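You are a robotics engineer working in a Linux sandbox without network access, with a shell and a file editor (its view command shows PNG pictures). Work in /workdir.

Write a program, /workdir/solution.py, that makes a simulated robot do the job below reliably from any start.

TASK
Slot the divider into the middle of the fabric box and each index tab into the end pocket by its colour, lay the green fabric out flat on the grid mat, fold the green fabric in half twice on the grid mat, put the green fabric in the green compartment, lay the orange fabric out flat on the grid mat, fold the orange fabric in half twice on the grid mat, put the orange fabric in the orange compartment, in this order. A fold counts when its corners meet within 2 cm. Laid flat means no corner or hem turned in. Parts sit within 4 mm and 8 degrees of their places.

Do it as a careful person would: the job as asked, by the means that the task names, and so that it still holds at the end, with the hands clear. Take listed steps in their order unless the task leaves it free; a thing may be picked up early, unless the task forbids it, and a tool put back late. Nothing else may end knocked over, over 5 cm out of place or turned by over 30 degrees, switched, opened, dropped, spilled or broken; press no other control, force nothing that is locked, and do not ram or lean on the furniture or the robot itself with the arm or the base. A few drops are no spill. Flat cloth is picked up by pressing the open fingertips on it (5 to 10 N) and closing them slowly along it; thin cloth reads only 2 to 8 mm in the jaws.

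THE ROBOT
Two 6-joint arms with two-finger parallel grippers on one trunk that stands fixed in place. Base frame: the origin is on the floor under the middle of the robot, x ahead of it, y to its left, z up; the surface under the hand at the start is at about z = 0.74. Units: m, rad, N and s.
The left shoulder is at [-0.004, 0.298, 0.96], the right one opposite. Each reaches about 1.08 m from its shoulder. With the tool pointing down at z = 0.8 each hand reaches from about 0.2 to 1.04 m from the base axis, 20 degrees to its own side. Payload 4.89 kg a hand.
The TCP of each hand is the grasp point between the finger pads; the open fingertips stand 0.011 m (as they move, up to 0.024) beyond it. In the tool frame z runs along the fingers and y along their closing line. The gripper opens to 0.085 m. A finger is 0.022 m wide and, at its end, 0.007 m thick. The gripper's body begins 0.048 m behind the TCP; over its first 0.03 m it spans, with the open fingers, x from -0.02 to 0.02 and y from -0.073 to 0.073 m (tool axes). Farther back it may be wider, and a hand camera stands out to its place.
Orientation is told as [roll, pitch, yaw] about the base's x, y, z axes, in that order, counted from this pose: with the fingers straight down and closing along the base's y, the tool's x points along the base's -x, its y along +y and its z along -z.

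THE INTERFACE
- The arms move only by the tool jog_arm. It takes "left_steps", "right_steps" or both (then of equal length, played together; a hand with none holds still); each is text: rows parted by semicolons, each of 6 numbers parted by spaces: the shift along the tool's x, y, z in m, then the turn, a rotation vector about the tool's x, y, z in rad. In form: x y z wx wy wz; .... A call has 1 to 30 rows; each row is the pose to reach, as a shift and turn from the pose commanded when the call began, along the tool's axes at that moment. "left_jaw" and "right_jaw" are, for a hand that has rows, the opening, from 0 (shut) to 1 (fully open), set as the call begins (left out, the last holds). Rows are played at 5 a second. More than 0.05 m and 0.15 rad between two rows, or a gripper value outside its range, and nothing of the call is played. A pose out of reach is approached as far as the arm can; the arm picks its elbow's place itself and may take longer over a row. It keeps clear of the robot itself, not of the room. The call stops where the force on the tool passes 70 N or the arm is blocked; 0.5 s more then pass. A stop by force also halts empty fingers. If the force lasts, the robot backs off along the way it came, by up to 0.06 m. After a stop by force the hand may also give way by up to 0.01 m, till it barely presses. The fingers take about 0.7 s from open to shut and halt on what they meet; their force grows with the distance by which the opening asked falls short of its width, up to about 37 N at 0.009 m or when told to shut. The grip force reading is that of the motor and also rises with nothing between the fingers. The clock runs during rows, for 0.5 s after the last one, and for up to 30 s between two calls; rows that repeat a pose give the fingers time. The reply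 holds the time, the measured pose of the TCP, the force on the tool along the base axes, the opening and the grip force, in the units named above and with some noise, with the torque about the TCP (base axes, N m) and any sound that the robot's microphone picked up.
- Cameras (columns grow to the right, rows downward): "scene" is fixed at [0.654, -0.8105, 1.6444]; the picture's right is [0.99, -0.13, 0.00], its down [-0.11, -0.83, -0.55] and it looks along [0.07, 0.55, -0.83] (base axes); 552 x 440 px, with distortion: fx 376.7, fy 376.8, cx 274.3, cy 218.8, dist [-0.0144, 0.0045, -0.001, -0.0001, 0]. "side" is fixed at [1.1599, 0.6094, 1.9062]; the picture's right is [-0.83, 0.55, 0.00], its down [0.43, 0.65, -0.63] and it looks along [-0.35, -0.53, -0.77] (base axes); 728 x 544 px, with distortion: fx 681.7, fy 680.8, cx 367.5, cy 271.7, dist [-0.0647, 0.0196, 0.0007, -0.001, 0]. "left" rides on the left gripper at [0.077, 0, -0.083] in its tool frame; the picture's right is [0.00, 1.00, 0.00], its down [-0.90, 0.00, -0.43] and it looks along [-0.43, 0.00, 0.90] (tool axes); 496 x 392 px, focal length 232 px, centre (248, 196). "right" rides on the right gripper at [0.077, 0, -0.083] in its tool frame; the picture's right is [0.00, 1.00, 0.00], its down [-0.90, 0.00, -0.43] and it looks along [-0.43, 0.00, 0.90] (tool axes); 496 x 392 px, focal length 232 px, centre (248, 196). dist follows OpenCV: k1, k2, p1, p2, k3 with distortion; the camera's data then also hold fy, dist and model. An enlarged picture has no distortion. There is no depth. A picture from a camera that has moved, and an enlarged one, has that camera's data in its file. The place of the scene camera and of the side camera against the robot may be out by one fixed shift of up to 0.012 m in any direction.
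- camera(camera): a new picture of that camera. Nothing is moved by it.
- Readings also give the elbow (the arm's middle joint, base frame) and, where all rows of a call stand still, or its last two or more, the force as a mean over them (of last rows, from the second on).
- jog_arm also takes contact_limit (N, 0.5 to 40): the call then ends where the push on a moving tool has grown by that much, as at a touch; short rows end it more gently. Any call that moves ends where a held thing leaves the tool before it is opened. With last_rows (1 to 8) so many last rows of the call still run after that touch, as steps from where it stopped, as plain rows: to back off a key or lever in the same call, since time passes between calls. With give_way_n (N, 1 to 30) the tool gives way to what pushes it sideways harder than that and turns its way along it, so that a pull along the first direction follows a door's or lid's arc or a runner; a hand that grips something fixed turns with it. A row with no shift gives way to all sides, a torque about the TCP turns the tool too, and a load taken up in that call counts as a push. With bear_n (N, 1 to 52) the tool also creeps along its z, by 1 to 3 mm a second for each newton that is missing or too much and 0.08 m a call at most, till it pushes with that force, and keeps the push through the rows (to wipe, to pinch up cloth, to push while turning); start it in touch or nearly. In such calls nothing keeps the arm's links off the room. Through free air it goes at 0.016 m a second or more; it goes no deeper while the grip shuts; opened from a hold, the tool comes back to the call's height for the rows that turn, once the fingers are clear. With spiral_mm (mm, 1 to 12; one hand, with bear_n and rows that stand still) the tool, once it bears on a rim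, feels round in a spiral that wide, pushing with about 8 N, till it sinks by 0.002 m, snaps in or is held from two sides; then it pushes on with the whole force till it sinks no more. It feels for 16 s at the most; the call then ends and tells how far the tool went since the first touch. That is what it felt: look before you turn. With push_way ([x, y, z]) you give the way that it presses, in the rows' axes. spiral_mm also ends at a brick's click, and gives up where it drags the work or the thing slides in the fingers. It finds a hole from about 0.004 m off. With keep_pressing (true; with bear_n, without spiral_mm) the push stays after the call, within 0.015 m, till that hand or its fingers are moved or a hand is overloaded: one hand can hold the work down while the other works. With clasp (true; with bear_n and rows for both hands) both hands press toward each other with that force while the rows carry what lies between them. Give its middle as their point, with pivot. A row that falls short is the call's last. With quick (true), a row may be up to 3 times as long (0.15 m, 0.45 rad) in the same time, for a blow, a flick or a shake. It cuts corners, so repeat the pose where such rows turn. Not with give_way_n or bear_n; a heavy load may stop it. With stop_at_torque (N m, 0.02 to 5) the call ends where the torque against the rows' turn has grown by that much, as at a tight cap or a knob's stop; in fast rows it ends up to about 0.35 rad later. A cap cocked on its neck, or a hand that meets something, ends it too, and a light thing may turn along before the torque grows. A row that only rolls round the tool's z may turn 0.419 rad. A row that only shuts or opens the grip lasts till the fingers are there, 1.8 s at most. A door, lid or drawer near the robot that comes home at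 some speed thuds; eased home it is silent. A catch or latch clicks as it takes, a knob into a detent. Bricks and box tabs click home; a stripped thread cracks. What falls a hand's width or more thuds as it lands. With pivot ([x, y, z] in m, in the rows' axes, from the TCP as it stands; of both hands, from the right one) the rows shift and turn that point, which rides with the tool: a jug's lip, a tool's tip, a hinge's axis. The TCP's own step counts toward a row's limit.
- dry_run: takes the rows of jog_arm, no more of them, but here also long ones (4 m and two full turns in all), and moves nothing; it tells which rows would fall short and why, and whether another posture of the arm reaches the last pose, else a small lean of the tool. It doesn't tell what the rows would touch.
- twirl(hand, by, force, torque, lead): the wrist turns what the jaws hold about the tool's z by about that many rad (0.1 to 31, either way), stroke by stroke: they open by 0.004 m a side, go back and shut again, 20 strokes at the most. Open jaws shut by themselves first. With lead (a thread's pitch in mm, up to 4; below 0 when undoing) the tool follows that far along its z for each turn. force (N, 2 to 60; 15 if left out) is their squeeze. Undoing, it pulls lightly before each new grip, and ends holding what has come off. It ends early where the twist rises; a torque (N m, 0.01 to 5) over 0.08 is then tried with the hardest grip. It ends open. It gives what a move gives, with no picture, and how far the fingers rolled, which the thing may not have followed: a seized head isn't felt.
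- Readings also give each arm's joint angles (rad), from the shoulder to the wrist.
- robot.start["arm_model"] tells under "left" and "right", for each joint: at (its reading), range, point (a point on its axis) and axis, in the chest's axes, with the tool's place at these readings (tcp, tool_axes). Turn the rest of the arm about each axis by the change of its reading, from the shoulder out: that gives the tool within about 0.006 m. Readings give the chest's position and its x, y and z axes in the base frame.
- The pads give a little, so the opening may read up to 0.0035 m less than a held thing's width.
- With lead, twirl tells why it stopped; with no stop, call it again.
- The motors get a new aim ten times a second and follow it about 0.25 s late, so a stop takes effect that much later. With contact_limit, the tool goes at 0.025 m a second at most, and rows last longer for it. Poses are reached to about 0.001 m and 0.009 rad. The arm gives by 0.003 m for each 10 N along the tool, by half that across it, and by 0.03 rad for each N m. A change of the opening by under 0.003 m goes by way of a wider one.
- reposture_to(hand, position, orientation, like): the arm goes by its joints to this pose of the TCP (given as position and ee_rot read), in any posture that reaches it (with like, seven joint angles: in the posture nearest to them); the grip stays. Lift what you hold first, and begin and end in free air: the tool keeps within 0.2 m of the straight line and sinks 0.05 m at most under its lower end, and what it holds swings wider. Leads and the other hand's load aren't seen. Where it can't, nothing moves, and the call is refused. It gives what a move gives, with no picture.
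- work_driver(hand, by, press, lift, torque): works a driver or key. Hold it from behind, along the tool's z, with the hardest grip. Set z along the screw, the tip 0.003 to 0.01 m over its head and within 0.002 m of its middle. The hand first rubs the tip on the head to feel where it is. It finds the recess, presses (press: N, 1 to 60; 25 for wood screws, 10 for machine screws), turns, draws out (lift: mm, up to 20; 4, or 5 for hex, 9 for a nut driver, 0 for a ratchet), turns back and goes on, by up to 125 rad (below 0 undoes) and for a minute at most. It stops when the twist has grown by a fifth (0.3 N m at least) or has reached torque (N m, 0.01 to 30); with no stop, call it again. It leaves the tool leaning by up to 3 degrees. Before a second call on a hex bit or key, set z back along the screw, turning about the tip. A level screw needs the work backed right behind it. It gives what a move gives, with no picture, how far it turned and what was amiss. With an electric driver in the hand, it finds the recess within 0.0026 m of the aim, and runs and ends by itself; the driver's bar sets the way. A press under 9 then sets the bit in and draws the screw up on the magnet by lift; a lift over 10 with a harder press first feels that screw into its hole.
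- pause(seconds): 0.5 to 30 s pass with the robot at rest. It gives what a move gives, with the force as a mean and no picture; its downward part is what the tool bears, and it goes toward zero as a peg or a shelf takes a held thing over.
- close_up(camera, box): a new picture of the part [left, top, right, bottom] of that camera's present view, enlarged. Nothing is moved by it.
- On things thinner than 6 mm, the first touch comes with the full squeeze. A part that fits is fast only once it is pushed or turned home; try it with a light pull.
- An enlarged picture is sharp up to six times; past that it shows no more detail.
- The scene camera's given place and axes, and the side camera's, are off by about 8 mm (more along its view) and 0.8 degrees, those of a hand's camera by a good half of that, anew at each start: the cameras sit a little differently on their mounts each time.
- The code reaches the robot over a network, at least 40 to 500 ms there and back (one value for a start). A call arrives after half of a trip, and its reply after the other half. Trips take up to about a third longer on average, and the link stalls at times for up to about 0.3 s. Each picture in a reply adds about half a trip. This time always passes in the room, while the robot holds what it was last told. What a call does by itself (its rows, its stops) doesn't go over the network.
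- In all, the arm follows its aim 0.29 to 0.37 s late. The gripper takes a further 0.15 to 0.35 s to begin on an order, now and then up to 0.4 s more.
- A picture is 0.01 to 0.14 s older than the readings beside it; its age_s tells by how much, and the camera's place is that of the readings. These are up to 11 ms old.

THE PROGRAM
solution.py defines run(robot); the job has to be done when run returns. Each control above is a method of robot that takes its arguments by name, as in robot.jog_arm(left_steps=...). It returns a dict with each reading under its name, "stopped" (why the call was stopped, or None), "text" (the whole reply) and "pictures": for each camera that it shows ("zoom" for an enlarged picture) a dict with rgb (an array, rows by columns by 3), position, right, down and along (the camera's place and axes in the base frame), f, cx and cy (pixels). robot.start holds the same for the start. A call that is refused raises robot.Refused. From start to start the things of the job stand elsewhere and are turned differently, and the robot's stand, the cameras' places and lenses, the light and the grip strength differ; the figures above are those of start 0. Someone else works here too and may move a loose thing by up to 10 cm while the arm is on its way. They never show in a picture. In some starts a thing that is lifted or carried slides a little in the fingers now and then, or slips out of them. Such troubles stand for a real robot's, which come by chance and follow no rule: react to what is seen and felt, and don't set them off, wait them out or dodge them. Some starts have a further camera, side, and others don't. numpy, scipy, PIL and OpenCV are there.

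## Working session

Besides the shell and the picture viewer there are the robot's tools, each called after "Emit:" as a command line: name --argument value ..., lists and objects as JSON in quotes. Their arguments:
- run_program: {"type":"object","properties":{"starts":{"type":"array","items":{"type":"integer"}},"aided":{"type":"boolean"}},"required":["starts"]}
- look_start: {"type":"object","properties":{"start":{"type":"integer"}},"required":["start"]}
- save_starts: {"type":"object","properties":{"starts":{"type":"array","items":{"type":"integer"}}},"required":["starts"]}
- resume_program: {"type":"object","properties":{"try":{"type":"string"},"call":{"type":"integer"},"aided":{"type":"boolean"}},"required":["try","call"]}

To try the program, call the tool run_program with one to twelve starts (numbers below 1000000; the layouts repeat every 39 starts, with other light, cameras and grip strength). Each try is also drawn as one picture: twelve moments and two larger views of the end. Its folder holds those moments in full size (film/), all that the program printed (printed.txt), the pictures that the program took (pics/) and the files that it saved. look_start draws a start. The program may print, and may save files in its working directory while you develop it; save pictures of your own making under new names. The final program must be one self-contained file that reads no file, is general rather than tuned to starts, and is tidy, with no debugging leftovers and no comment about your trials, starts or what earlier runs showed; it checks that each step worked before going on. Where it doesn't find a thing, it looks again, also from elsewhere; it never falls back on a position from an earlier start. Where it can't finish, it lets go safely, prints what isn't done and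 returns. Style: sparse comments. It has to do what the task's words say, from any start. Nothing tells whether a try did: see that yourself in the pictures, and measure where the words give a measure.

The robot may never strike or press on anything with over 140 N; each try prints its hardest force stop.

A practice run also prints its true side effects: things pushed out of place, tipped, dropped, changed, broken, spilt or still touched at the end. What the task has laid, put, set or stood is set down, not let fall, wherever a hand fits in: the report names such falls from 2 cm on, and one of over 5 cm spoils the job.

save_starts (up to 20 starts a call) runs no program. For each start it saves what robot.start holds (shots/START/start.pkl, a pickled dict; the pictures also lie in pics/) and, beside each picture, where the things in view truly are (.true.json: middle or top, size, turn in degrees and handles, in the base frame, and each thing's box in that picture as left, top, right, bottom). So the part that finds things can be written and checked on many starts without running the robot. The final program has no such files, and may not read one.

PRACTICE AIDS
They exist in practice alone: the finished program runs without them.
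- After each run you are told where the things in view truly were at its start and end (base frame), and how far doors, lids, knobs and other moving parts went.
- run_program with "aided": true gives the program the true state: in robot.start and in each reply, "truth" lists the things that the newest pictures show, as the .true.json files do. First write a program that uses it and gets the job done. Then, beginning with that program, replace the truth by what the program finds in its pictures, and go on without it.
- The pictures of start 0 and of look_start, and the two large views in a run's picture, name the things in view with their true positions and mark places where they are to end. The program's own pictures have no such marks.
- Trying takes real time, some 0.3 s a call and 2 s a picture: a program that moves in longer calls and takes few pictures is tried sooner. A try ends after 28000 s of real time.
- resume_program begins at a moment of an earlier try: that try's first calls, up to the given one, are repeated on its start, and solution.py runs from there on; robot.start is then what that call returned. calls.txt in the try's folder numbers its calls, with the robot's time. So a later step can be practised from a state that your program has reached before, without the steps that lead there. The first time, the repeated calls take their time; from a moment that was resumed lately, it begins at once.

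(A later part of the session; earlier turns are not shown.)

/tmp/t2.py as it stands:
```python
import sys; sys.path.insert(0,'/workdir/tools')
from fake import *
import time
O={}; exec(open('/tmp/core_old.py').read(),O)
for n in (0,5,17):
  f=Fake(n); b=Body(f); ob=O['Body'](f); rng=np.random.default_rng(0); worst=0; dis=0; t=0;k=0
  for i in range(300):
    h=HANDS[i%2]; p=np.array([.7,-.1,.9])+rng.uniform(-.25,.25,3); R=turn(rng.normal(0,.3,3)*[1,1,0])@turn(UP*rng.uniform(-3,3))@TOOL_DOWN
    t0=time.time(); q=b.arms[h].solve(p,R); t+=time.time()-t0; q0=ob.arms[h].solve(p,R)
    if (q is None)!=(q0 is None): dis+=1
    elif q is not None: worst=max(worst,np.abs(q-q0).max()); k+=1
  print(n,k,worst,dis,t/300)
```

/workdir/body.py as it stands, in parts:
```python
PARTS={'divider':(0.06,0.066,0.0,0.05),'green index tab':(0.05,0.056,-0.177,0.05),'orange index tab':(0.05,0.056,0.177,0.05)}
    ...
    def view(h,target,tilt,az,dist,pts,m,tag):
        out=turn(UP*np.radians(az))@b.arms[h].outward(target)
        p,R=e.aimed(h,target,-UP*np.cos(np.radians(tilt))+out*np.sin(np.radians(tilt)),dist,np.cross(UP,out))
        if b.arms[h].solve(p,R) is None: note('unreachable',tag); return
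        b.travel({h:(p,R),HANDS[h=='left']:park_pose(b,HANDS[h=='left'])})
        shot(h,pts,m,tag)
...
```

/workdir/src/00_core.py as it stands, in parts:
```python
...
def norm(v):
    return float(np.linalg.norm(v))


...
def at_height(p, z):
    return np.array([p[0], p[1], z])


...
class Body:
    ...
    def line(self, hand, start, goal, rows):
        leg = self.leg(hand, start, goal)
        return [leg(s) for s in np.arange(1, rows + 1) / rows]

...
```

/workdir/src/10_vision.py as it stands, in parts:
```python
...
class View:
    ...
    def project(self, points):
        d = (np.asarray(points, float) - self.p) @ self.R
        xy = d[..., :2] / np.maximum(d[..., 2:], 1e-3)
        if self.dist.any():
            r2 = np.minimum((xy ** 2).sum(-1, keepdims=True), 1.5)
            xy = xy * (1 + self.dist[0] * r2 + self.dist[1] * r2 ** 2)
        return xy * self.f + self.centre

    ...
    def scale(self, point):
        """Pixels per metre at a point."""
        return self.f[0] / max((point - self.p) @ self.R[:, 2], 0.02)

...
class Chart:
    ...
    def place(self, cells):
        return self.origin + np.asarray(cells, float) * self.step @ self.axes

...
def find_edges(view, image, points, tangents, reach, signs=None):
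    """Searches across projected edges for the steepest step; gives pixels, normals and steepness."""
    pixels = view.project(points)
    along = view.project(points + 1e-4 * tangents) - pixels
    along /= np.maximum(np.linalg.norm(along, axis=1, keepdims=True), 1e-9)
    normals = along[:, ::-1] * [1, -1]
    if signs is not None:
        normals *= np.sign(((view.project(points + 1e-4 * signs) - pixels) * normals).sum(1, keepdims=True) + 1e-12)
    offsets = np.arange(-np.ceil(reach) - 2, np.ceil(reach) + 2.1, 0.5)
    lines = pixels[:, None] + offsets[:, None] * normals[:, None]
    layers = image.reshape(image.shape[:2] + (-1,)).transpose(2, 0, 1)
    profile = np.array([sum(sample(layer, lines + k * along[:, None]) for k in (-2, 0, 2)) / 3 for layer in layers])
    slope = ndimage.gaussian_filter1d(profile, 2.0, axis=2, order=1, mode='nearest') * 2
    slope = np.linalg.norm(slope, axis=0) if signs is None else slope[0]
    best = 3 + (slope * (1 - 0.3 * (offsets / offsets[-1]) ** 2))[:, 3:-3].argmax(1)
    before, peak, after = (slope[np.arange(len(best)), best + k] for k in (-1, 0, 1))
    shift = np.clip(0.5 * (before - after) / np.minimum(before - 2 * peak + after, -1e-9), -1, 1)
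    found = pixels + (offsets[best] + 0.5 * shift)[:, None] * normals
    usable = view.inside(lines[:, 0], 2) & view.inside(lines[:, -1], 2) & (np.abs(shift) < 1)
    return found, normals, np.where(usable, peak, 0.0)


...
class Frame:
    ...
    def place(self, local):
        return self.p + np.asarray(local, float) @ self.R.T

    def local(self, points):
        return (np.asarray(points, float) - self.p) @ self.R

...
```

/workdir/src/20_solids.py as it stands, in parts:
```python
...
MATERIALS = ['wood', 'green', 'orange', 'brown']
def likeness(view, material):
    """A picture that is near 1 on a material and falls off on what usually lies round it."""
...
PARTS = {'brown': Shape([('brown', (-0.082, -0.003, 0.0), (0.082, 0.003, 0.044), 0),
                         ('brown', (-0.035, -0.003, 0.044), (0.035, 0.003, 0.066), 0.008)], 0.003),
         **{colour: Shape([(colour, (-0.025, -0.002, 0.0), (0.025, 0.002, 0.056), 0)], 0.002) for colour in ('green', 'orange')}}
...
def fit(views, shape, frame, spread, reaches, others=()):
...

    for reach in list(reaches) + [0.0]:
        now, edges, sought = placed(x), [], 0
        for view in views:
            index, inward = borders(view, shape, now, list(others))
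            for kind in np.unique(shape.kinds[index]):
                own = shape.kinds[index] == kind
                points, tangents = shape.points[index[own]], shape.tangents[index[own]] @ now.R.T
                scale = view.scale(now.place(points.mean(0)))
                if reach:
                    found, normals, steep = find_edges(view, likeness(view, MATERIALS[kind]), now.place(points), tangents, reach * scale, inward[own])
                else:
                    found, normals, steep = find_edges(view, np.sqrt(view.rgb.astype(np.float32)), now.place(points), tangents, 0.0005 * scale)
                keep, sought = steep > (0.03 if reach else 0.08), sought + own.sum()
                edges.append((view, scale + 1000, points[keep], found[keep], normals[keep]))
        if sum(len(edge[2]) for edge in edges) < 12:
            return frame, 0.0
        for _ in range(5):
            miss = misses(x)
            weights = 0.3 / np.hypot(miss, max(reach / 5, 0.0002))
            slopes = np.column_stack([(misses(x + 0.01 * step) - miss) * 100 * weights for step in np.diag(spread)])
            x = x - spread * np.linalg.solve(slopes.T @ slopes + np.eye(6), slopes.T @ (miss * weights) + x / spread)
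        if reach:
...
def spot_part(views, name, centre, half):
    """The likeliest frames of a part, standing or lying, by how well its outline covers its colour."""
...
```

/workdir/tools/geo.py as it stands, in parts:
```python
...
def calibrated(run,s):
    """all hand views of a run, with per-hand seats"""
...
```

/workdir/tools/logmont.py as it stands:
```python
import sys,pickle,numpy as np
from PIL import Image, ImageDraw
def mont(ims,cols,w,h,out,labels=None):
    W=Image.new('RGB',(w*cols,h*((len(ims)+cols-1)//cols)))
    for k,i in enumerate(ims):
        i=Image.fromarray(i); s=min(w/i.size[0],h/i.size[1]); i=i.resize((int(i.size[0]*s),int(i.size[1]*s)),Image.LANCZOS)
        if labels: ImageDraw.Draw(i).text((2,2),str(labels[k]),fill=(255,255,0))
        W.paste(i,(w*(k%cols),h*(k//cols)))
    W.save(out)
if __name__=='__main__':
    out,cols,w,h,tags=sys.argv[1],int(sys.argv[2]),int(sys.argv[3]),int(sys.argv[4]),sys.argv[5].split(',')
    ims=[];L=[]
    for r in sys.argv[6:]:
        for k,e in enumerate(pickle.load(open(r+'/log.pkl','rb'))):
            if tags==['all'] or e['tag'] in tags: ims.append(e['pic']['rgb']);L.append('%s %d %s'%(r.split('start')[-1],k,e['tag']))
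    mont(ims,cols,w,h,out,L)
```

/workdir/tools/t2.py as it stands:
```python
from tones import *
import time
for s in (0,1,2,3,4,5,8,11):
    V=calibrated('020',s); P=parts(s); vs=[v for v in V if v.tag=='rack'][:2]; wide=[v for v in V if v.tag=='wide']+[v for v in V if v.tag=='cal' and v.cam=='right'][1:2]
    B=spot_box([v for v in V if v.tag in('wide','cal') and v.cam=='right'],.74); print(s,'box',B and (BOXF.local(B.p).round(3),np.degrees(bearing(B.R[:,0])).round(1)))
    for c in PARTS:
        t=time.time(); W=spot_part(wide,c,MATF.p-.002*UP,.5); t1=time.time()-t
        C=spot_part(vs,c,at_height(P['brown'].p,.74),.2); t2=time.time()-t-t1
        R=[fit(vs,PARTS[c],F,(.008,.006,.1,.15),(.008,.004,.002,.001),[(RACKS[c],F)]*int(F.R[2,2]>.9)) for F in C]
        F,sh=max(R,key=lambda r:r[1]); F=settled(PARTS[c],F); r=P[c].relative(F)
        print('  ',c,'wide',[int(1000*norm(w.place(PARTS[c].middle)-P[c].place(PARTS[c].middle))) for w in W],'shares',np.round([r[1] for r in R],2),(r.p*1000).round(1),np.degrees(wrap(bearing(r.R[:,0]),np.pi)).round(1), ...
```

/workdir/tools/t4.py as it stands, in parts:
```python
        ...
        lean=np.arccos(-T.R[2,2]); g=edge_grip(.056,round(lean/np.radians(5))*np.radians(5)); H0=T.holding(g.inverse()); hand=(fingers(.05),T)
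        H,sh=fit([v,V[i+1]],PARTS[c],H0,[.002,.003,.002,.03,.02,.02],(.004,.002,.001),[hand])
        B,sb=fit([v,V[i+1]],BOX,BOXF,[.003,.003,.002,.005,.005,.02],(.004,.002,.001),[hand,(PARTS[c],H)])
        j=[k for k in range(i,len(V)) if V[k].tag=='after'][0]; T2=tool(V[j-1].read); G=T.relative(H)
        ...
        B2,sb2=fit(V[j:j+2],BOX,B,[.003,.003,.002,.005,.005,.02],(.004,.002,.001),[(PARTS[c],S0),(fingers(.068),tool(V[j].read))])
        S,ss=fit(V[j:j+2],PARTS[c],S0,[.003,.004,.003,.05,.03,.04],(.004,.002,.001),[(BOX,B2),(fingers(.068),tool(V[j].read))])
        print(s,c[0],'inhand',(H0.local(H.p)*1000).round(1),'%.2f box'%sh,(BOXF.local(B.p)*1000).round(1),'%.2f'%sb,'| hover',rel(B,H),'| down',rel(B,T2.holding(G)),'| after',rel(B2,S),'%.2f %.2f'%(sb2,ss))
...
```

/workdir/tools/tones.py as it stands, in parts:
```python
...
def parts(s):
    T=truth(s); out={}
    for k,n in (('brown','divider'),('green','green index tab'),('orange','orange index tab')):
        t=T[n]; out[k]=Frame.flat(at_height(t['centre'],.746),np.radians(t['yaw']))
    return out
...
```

View /workdir/view/a.png

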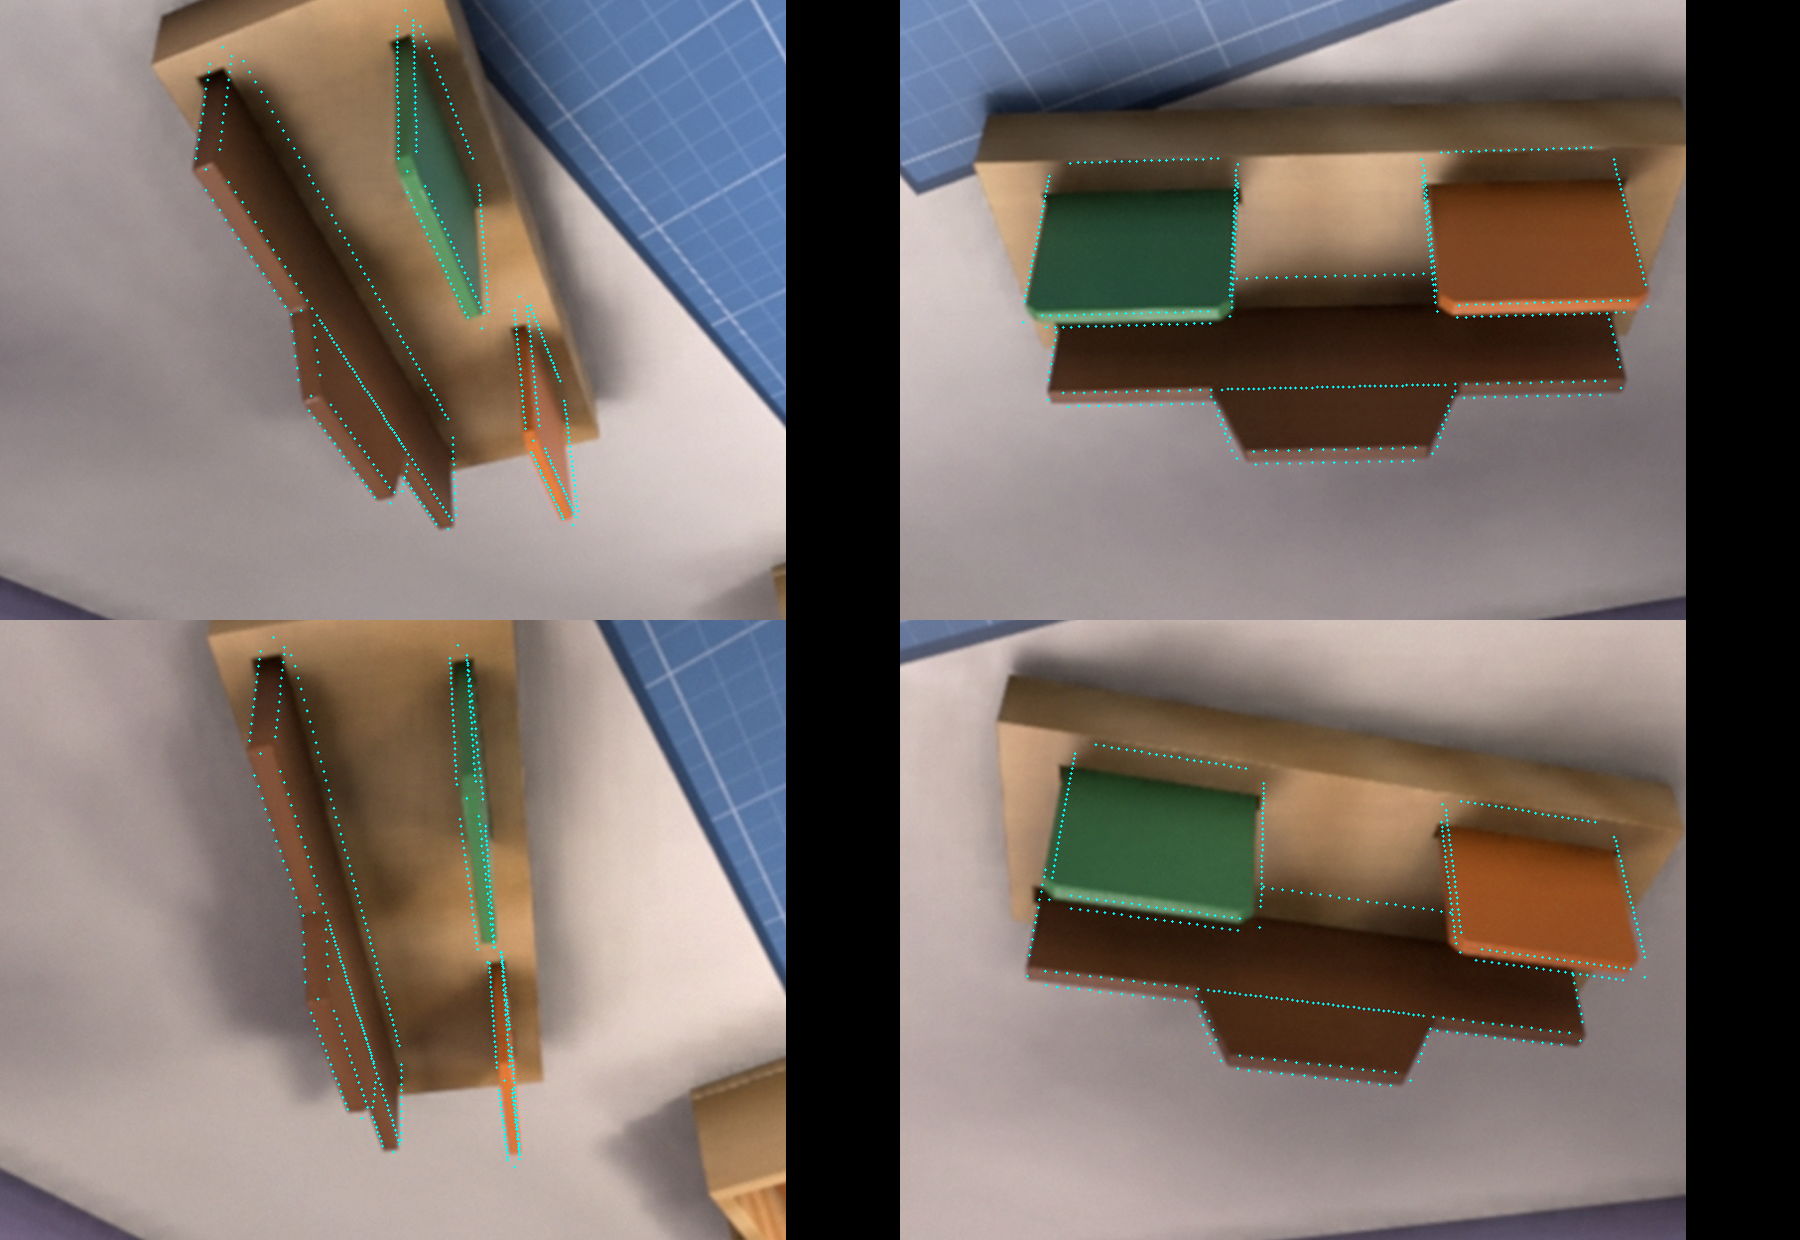

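```bash
cd /workdir; python3 - <<'E'
s=open('src/10_vision.py').read()
s=s.replace('''    """Searches across projected edges for the steepest step; gives pixels, normals and steepness."""''','''    """Searches across projected edges for the steepest step; gives pixels, normals and steepness.

    With signs, the image's first layer has to rise in their direction, and any others sharpen the search."""''')
s=s.replace("""    slope = np.linalg.norm(slope, axis=0) if signs is None else slope[0]
""","""    if signs is None or len(layers) == 1:
        slope = np.linalg.norm(slope, axis=0) if signs is None else slope[0]
    else:
        slope = ndimage.gaussian_filter1d(slope[0], 4.0, mode='nearest') * np.linalg.norm(slope[1:], axis=0)
""")
open('src/10_vision.py','w').write(s)
s=open('src/20_solids.py').read()
s=s.replace("0.066), 0.008)","0.066), 0.01)")
s=s.replace("""                scale = view.scale(now.place(points.mean(0)))
                if reach:
                    found, normals, steep = find_edges(view, likeness(view, MATERIALS[kind]), now.place(points), tangents, reach * scale, inward[own])
                else:
                    found, normals, steep = find_edges(view, np.sqrt(view.rgb.astype(np.float32)), now.place(points), tangents, 0.0005 * scale)
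                keep, sought = steep > (0.03 if reach else 0.08), sought + own.sum()
""","""                scale, image = view.scale(now.place(points.mean(0))), np.sqrt(view.rgb / view.white, dtype=np.float32)
                if reach:
                    image = np.dstack([likeness(view, MATERIALS[kind]), image])
                found, normals, steep = find_edges(view, image, now.place(points), tangents, max(reach, 0.0005) * scale, inward[own] if reach else None)
                keep, sought = steep > (0.002 if reach else 0.08), sought + own.sum()
""")
open('src/20_solids.py','w').write(s)
E
cd tools; python3 t2.py | sed 's/  */ /g' | grep -v box; sed -i 's/\[.002,.003,.002,.03,.02,.02\]/(.003,.002,.02,.02)/; s/\[.003,.003,.002,.005,.005,.02\]/(.003,.002,.005,.02)/; s/\[.003,.004,.003,.05,.03,.04\]/(.004,.003,.04,.04)/; s/^def fingers.*/fingers=hand_shape/' t4.py; python3 t4.py | sed 's/  */ /g' | cut -d'|' -f1,3,4
```

```text
 brown wide [52, 20, 38, 53] shares [0.57 0.32 0.09 0.1 ] [ -3.2 4.6 -10. ] -0.8 1.0 3.2 2.3
 green wide [4, 28, 44, 44] shares [0.95 0.94 0.2 0.4 ] [-0. 1. -2.1] -1.0 1.0 0.6 0.2
 orange wide [5, 28, 45, 48] shares [0.92 0.25] [-1.3 1.5 -1.7] -0.8 1.0 0.6 0.2
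 brown wide [3, 38, 17, 41] shares [0.65 0.3 0.11 0.13] [ 0.8 0.6 -6.2] 1.1 1.0 2.4 1.7
 green wide [7, 32, 48, 49] shares [0.96 0.34 0.32 0.25] [ 0.8 -1.7 -1.5] -0.6 1.0 0.6 0.2
 orange wide [38, 2, 17, 28] shares [0.95 0.32 0.26 0.26] [-0.3 -0.7 -0.8] -0.5 1.0 0.6 0.3
 brown wide [5, 33, 18, 40] shares [0.67 0.36 0.12 0.16] [ 1.9 1.4 -4. ] -0.3 1.0 2.7 1.7
 green wide [6, 33, 21, 49] shares [0.96 0.34 0.36 0.27] [ 2. 1.5 -2. ] -0.4 1.0 0.6 0.2
 orange wide [4, 41, 24, 31] shares [0.96 0.3 0.39 0.35] [ 0.9 1.3 -1.9] -0.7 1.0 0.6 0.2
 brown wide [34, 4, 19, 43] shares [0.89 0.35 0.17 0.08] [-1.4 0.6 -2.2] 0.1 1.0 2.4 1.6
 green wide [4, 32, 49, 52] shares [0.94 0.33 0.33 0.26] [-0.8 0.3 -2.2] -0.1 1.0 0.7 0.2
 orange wide [6, 34, 24, 30] shares [0.97 0.29 0.18 0.48] [-1.6 0.7 -1.9] -0.4 1.0 0.9 0.3
 brown wide [5, 28, 35, 59] shares [0.96 0.18 0.17 0.08] [-0.1 1.1 -1.9] 0.3 1.0 2.9 1.8
 green wide [3, 30, 30, 46] shares [0.82 0.07 0.33 0.16] [ 0.2 1.6 -1.2] -0.6 1.0 0.9 0.2
 orange wide [4, 29, 48, 48] shares [0.92 0.36 0.46 0.34] [ 0. 0.7 -1. ] -0.8 1.0 0.8 0.2
 brown wide [32, 23, 42, 45] shares [0.75 0.35 0.09 0.09] [ 0.1 -1.1 -4.4] 0.2 1.0 2.1 1.3
 green wide [4, 30, 43, 43] shares [0.97 0.27 0.38 0.23] [ 0.1 -0.9 -1.7] 0.7 1.0 0.5 0.2
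 orange wide [5, 39, 13, 29] shares [0.94 0.29 0.45] [-0. -0.9 -2.3] 0.4 1.0 0.8 0.2
 brown wide [5, 34, 33, 58] shares [0.99 0.19 0.2 0.12] [-1.4 1.1 -1.6] 0.6 1.0 2.7 1.8
 green wide [3, 32, 50, 50] shares [0.85 0.11 0.14 0.31] [-0.6 0.6 -1. ] 0.4 1.0 0.7 0.2
 orange wide [6, 34, 53, 53] shares [0.85 0.33 0.14 0.33] [-1. 0.2 -1.5] 0.0 1.0 0.9 0.2
 brown wide [4, 33, 16, 40] shares [0.69 0.38 0.13 0.11] [ 2.6 1.5 -5.8] 0.9 1.0 2.3 1.7
 green wide [2, 31, 46, 46] shares [0.96 0.34 0.34 0.23] [ 1.9 -1. -1.2] -0.1 1.0 0.6 0.2
 orange wide [40, 2, 13, 31] shares [0.94 0.3 0.24 0.14] [ 1.8 -0.2 -1.1] -0.3 1.0 0.7 0.2
0 g inhand [-1. 3.8 -3.4] 0.71 box [ 1.7 0. -0.3] 0.77 | down [-173.3 1.4 19.2] [2.8 1.6 0.4] | after [-177. 0.7 22.2] [0.2 0.4 0.3] 0.77 1.00
0 o inhand [ 0.4 4.1 -5.8] 0.96 box [-0.4 0.9 -0.5] 0.87 | down [179. -2.6 21.5] [1.5 0.1 0. ] | after [177.6 -0.6 21.3] [0.1 0. 0.3] 0.70 0.73
1 g inhand [ 1.2 -1.8 -1. ] 0.80 box [-0.7 -1. -0.2] 0.78 | down [-175.2 -1. 20.1] [-0.2 -0.6 0.1] | after [-176.9 -0.4 22.7] [-0.4 0.1 -0. ] 0.76 1.00
1 o inhand [ 0.3 -1.1 -2.2] 0.96 box [-2.9 1.7 0.2] 0.75 | down [179.4 1.4 21.5] [1.1 0.1 0.7] | after [179.1 0.6 20.4] [ 0. -0.1 -0. ] 0.77 0.85
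2 g inhand [ 2.2 1.9 -1.8] 0.73 box [ 0.3 -2.1 -0.9] 0.78 | down [-177. -0.7 21.6] [ 0.1 0.1 -0.2] | after [-177.6 -0.3 21.2] [-0.7 0.7 0.1] 0.81 0.97
2 o inhand [ 2.5 -0.1 1.1] 0.99 box [-2.1 0.3 -0. ] 0.91 | down [180.8 -2.3 21. ] [ 0.7 -0.2 0.2] | after [178.5 -0.9 21.5] [-0.1 0. 0.2] 0.74 0.74
3 g inhand [-0.5 0.9 -1.1] 0.78 box [ 1. 0.2 -0.6] 0.78 | down [-174.9 2.1 20.3] [-0. 0.2 0. ] | after [-176.9 0.8 22. ] [-0.4 -0. 0.1] 0.74 0.91
3 o inhand [-2.1 -0.8 -2.3] 0.97 box [-0.3 2.8 -1.2] 0.89 | down [167.2 -3.3 9.2] [-0.7 1.8 0.2] | after [176.7 -2.8 21.8] [-0. -0. -0.1] 0.73 0.07
4 o inhand [ 0.2 3.2 -1. ] 0.97 box [-1.9 0.4 0.3] 0.81 | down [181.7 0.1 21.3] [ 0.4 -0.1 -0.3] | after [179.6 0.2 20.4] [-0. -0.1 -0.1] 0.74 0.94
5 g inhand [-2.5 -0.5 -1.7] 0.91 box [-0.7 2.7 -1.1] 0.77 | down [-174.5 -0.2 18.5] [3.1 0.5 0. ] | after [-177.4 -0.6 21.6] [-0.6 -0.1 0. ] 0.81 0.95
5 o inhand [-1.5 -2. -1.9] 0.96 box [-2.1 0.6 -0.5] 0.71 | down [179.5 -0.6 21.9] [ 1.8 -0.3 0.3] | after [179.2 0.3 21. ] [ 0.1 -0.1 -0.1] 0.69 0.91
8 g inhand [-2.4 2.4 -3.6] 0.84 box [ 1. 1.8 -0.8] 0.77 | down [-175.6 0.9 41.6] [ 2.8 0.2 -0.7] | after [-177. -0.2 21.9] [0. 0.1 0.1] 0.80 0.00
8 o inhand [-1. -0.3 1.9] 0.96 box [ 0. 1. -1.2] 0.90 | down [178.7 -0.9 22.1] [ 0.8 0.2 -0.2] | after [178.3 -0.7 21.5] [-0. -0. 0.1] 0.82 0.79
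11 g inhand [ 1.9 -0.7 -0.7] 0.76 box [-0.8 -2.1 -0.2] 0.74 | down [-175.6 1.1 20.3] [-0.7 0.1 -0.3] | after [-177.4 0.8 22.8] [-0.8 -0.2 0. ] 0.77 0.98
11 o inhand [1.5 0.4 0.1] 0.98 box [-2.8 -0.6 -0.4] 0.79 | down [180.6 -0.9 21.4] [0.5 0.7 0.3] | after [178.8 -0.4 21.4] [0.1 0. 0.1] 0.64 0.69
```

```bash
cd /workdir/tools; cat > t3.py <<'E'
from tones import *
import lib
S=PARTS['brown']; ims=[]; s=0
V=calibrated('020',s); P=parts(s); vs=[v for v in V if v.tag=='rack'][:2]
C=spot_part(vs,'brown',at_height(P['brown'].p,.74),.2); F=C[0]; print(P['brown'].local(F.p))
fe=lib.find_edges; rec=[]
def spy(v,im,pts,t,r,sg=None):
    o=fe(v,im,pts,t,r,sg); rec.append((v,v.project(pts),o,r)); return o
lib.find_edges=spy
print(fit(vs,S,F,(.008,.006,.1,.15),(.008,.004,.002,.001),[(RACKS['brown'],F)])[1])
for v,px,(f,n,st),r in rec[:2]+rec[4:6]:
    im=cv2.resize(np.uint8(np.clip(likeness(v,'brown')*170,0,255)) if len(ims)<2 else v.rgb,None,fx=2,fy=2); im=im if im.ndim==3 else np.dstack([im]*3)
    for a,b,k in zip(px,f,st): cv2.line(im,tuple(np.int32(2*a)),tuple(np.int32(2*b)),(255,0,0),1); cv2.circle(im,tuple(np.int32(2*b)),2,(0,255,0) if k>.002 else (0,0,255),-1)
    ims.append(im[150:-100,100:-100])
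mont(ims,2,800,560,'../view/a.png')
E
python3 t3.py
```

```text
[ 0.    -0.    -0.002]
0.5703125
```

View /workdir/view/a.png

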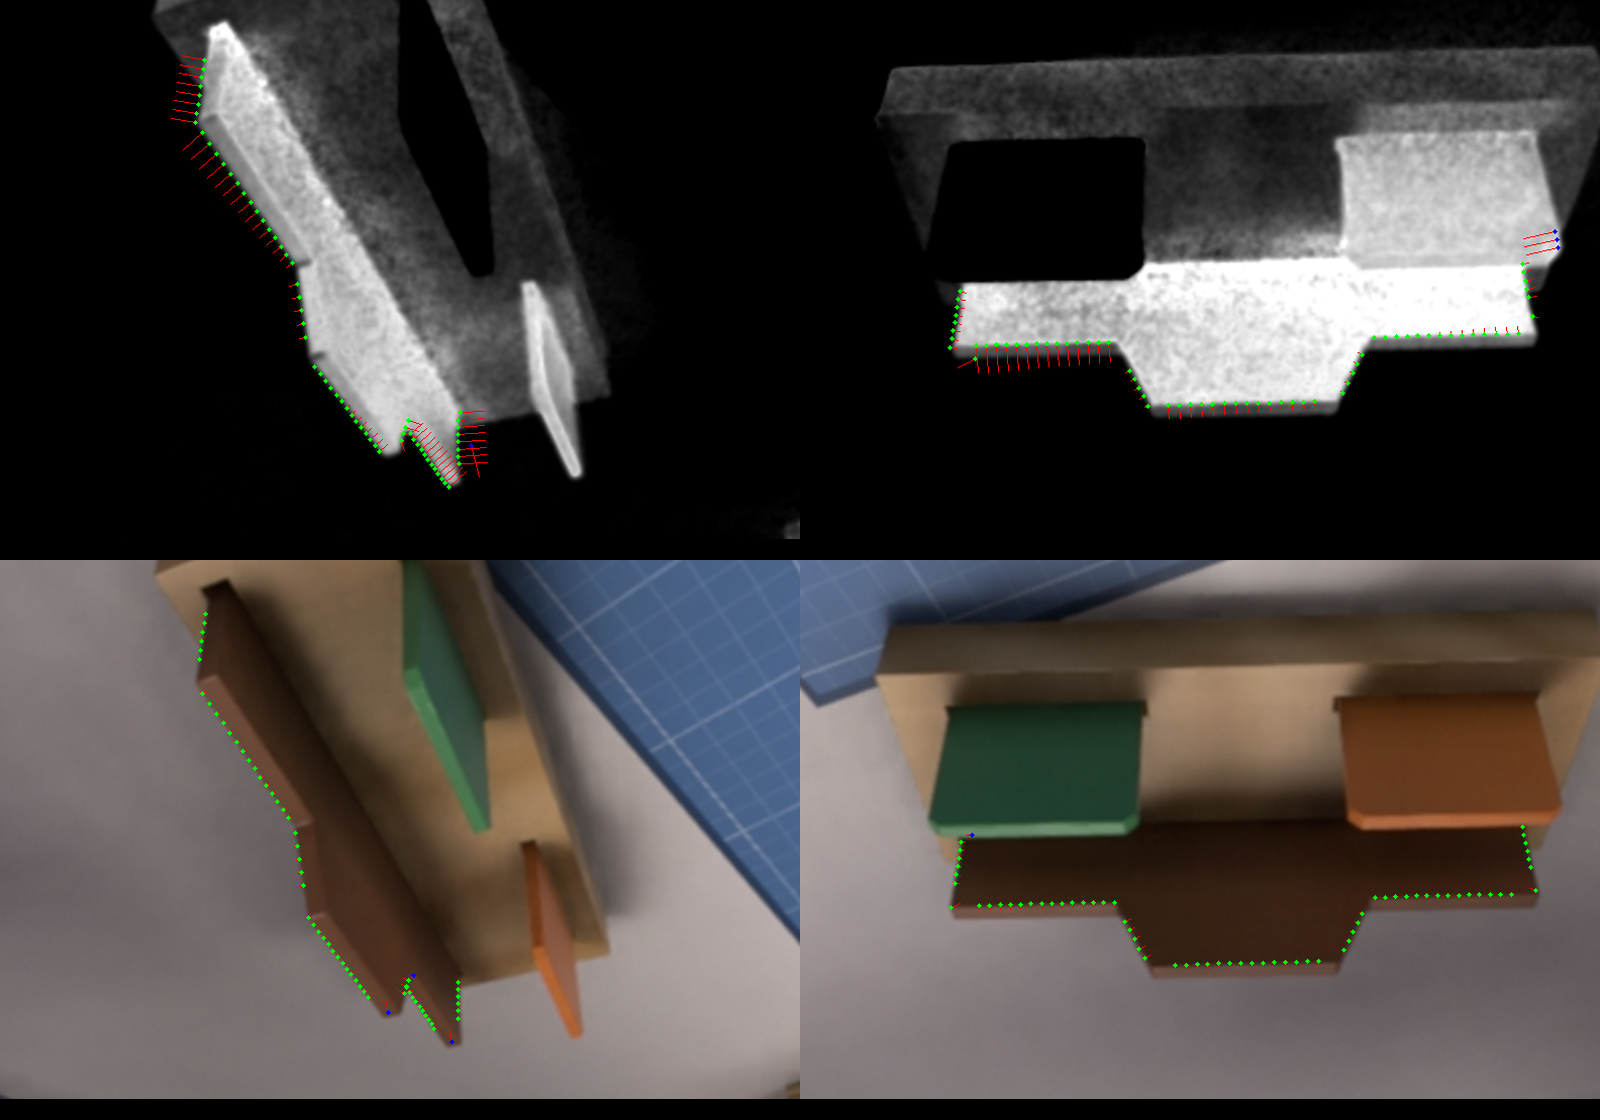

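```bash
cd /workdir; python3 - <<'E'
s=open('src/10_vision.py').read()
s=s.replace("4.0, mode='nearest') * np.linalg.norm(slope[1:], axis=0)","3.0, mode='nearest') * np.sqrt(np.linalg.norm(slope[1:], axis=0))")
open('src/10_vision.py','w').write(s)
s=open('src/20_solids.py').read()
s=s.replace("np.dstack([likeness(view, MATERIALS[kind]), image])","np.dstack([np.tanh(1.5 * likeness(view, MATERIALS[kind])), image])")
s=s.replace("steep > (0.002 if","steep > (0.003 if")
open('src/20_solids.py','w').write(s)
E
cd tools; python3 t2.py | sed 's/  */ /g' | grep -v box | sed 's/wide.*shares//'; python3 t4.py | sed 's/  */ /g' | cut -d'|' -f1,3,4
```

```text
 brown  [0.95 0.32 0.06 0.14] [-0.8 1.7 -2.5] -0.3 1.0 3.0 2.2
 green  [0.88 0.84 0.23 0.38] [-0. 1. -2.1] -0.9 1.0 0.7 0.2
 orange  [0.83 0.3 ] [-1.3 1.5 -1.7] -0.8 1.0 0.6 0.2
 brown  [0.92 0.34 0.13 0.16] [ 0.2 -1.1 -1.9] -0.2 1.0 2.8 1.8
 green  [0.96 0.34 0.37 0.25] [ 0.8 -1.7 -1.5] -0.6 1.0 0.7 0.2
 orange  [0.93 0.33 0.31 0.31] [-0.3 -0.7 -0.8] -0.5 1.0 0.7 0.2
 brown  [0.83 0.34 0.12 0.18] [ 1.4 1.4 -1.7] -0.4 1.0 3.4 1.7
 green  [0.97 0.36 0.31 0.27] [ 2. 1.5 -2. ] -0.4 1.0 0.7 0.2
 orange  [0.88 0.35 0.39 0.34] [ 0.9 1.3 -1.9] -0.8 1.0 0.9 0.3
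 brown  [0.87 0.35 0.19 0.12] [-1.4 0.6 -2.2] 0.1 1.0 3.0 1.8
 green  [0.96 0.36 0.36 0.24] [-0.8 0.3 -2.2] -0.2 1.0 0.9 0.2
 orange  [0.96 0.31 0.22 0.31] [-1.6 0.6 -1.9] -0.4 1.0 0.9 0.3
 brown  [0.96 0.2 0.23 0.11] [-0.1 1.1 -1.9] 0.3 1.0 2.7 1.7
 green  [0.82 0. 0.34 0.15] [ 0.2 1.6 -1.2] -0.6 1.0 0.9 0.3
 orange  [0.83 0.25 0.45 0.35] [ 0. 0.7 -1. ] -0.8 1.0 1.0 0.3
 brown  [0.93 0.35 0.1 0.12] [-0.3 -1. -2. ] 0.2 1.0 3.1 1.9
 green  [0.95 0.3 0.38 0.24] [ 0.1 -0.8 -1.6] 0.6 1.0 0.7 0.2
 orange  [0.86 0.34 0.41] [ 0.1 -1.1 -2.3] 0.6 1.0 1.0 0.2
 brown  [0.99 0.17 0.33 0.13] [-1.4 1.1 -1.6] 0.6 1.0 2.7 2.0
 green  [0.85 0.11 0.13 0.31] [-0.6 0.7 -1. ] 0.4 1.0 0.8 0.3
 orange  [0.83 0.36 0.25 0.36] [-1. 0.2 -1.5] 0.0 1.0 0.9 0.2
 brown  [0.96 0.45 0.18 0.13] [ 2.1 0.3 -2. ] 0.1 1.0 2.6 1.7
 green  [0.97 0.32 0.32 0.24] [ 1.9 -1. -1.2] -0.1 1.0 0.6 0.2
 orange  [0.88 0.32 0.29 0.22] [ 1.9 -0.3 -1. ] -0.3 1.0 0.7 0.2
0 g inhand [-0.8 3.4 -2.7] 0.60 box [ 1.6 0. -0.3] 0.76 | down [-173.7 1.2 19.9] [2.4 0.8 0.6] | after [-177. 0.7 22.3] [0.1 0.3 0.3] 0.75 1.00
0 o inhand [ 0.4 4. -5.7] 0.93 box [-0.4 0.9 -0.5] 0.82 | down [178.9 -2.6 21.5] [1.4 0.1 0.1] | after [177.6 -0.6 21.3] [0.1 0. 0.3] 0.71 0.83
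1 g inhand [ 1.2 -1.8 -1. ] 0.64 box [-0.7 -1. -0.2] 0.74 | down [-175.2 -1. 20.1] [-0.2 -0.6 0.1] | after [-176.9 -0.4 22.7] [-0.5 0.1 0. ] 0.78 1.00
1 o inhand [ 0.3 -1.1 -2.2] 0.97 box [-2.9 1.7 0.2] 0.70 | down [179.4 1.4 21.5] [1. 0.1 0.7] | after [179. 0.6 20.4] [ 0. -0.1 0. ] 0.78 0.93
2 g inhand [ 2.2 1.9 -1.8] 0.65 box [ 0.3 -2.1 -0.9] 0.76 | down [-177. -0.7 21.7] [ 0.1 0.1 -0.2] | after [-177.6 -0.3 21.1] [-0.7 0.7 0.1] 0.80 1.00
2 o inhand [ 2.5 -0.1 1.1] 0.99 box [-2.2 0.4 -0. ] 0.90 | down [180.9 -2.3 21. ] [ 0.7 -0.2 0.3] | after [178.5 -0.9 21.5] [-0.1 -0. 0.2] 0.71 0.90
3 g inhand [-0.5 0.9 -1. ] 0.59 box [ 0.9 0.2 -0.6] 0.77 | down [-174.9 2.1 20.3] [-0. 0.2 0. ] | after [-176.9 0.8 22. ] [-0.4 -0. 0.2] 0.76 0.93
3 o inhand [-2.1 -0.8 -2.3] 0.97 box [-0.3 2.8 -1.2] 0.87 | down [167.2 -3.3 9.2] [-0.7 1.8 0.2] | after [176.2 -2.9 21.8] [-0. 0.1 -0.1] 0.70 0.07
4 o inhand [ 0.2 3.3 -1. ] 0.97 box [-2.3 0.4 0.5] 0.90 | down [182.1 -0.2 20.9] [ 0.4 -0.2 -0.3] | after [178.8 0.8 21.1] [ 0. -0.1 -0. ] 0.87 0.95
5 g inhand [-2.7 -1.7 0.8] 0.64 box [-0.7 2.7 -1.1] 0.76 | down [-175.7 -0.1 21. ] [ 0.2 0.9 -0.3] | after [-177.4 -0.6 21.6] [-0.6 -0. 0. ] 0.81 0.98
5 o inhand [-1.5 -2. -1.9] 0.96 box [-4.1 1.7 0.8] 0.83 | down [181.5 -2. 20.3] [ 1.7 -0.3 0.2] | after [179.3 0.3 21. ] [ 0.1 -0.2 -0.1] 0.70 0.96
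8 g inhand [-2.4 2.4 -3.5] 0.78 box [ 1. 1.8 -0.8] 0.77 | down [-175.6 0.9 41.6] [ 2.8 0.3 -0.7] | after [-176.9 -0.2 21.9] [0. 0.1 0.1] 0.79 0.00
8 o inhand [-1. -0.3 1.9] 0.96 box [ 0. 0.9 -1.2] 0.88 | down [178.7 -0.8 22.1] [ 0.9 0.2 -0.2] | after [178.3 -0.7 21.5] [-0. -0.1 0.1] 0.81 0.84
11 g inhand [ 1.9 -0.7 -0.7] 0.63 box [-0.8 -2. -0.2] 0.74 | down [-175.6 1.1 20.3] [-0.7 0.1 -0.3] | after [-177.4 0.8 22.9] [-0.8 -0.2 0. ] 0.74 0.98
11 o inhand [1.5 0.4 0.1] 0.98 box [-2.8 -0.6 -0.4] 0.76 | down [180.6 -0.9 21.4] [0.5 0.7 0.3] | after [178.5 -0.4 21.4] [0.1 0. 0.1] 0.76 0.72
```

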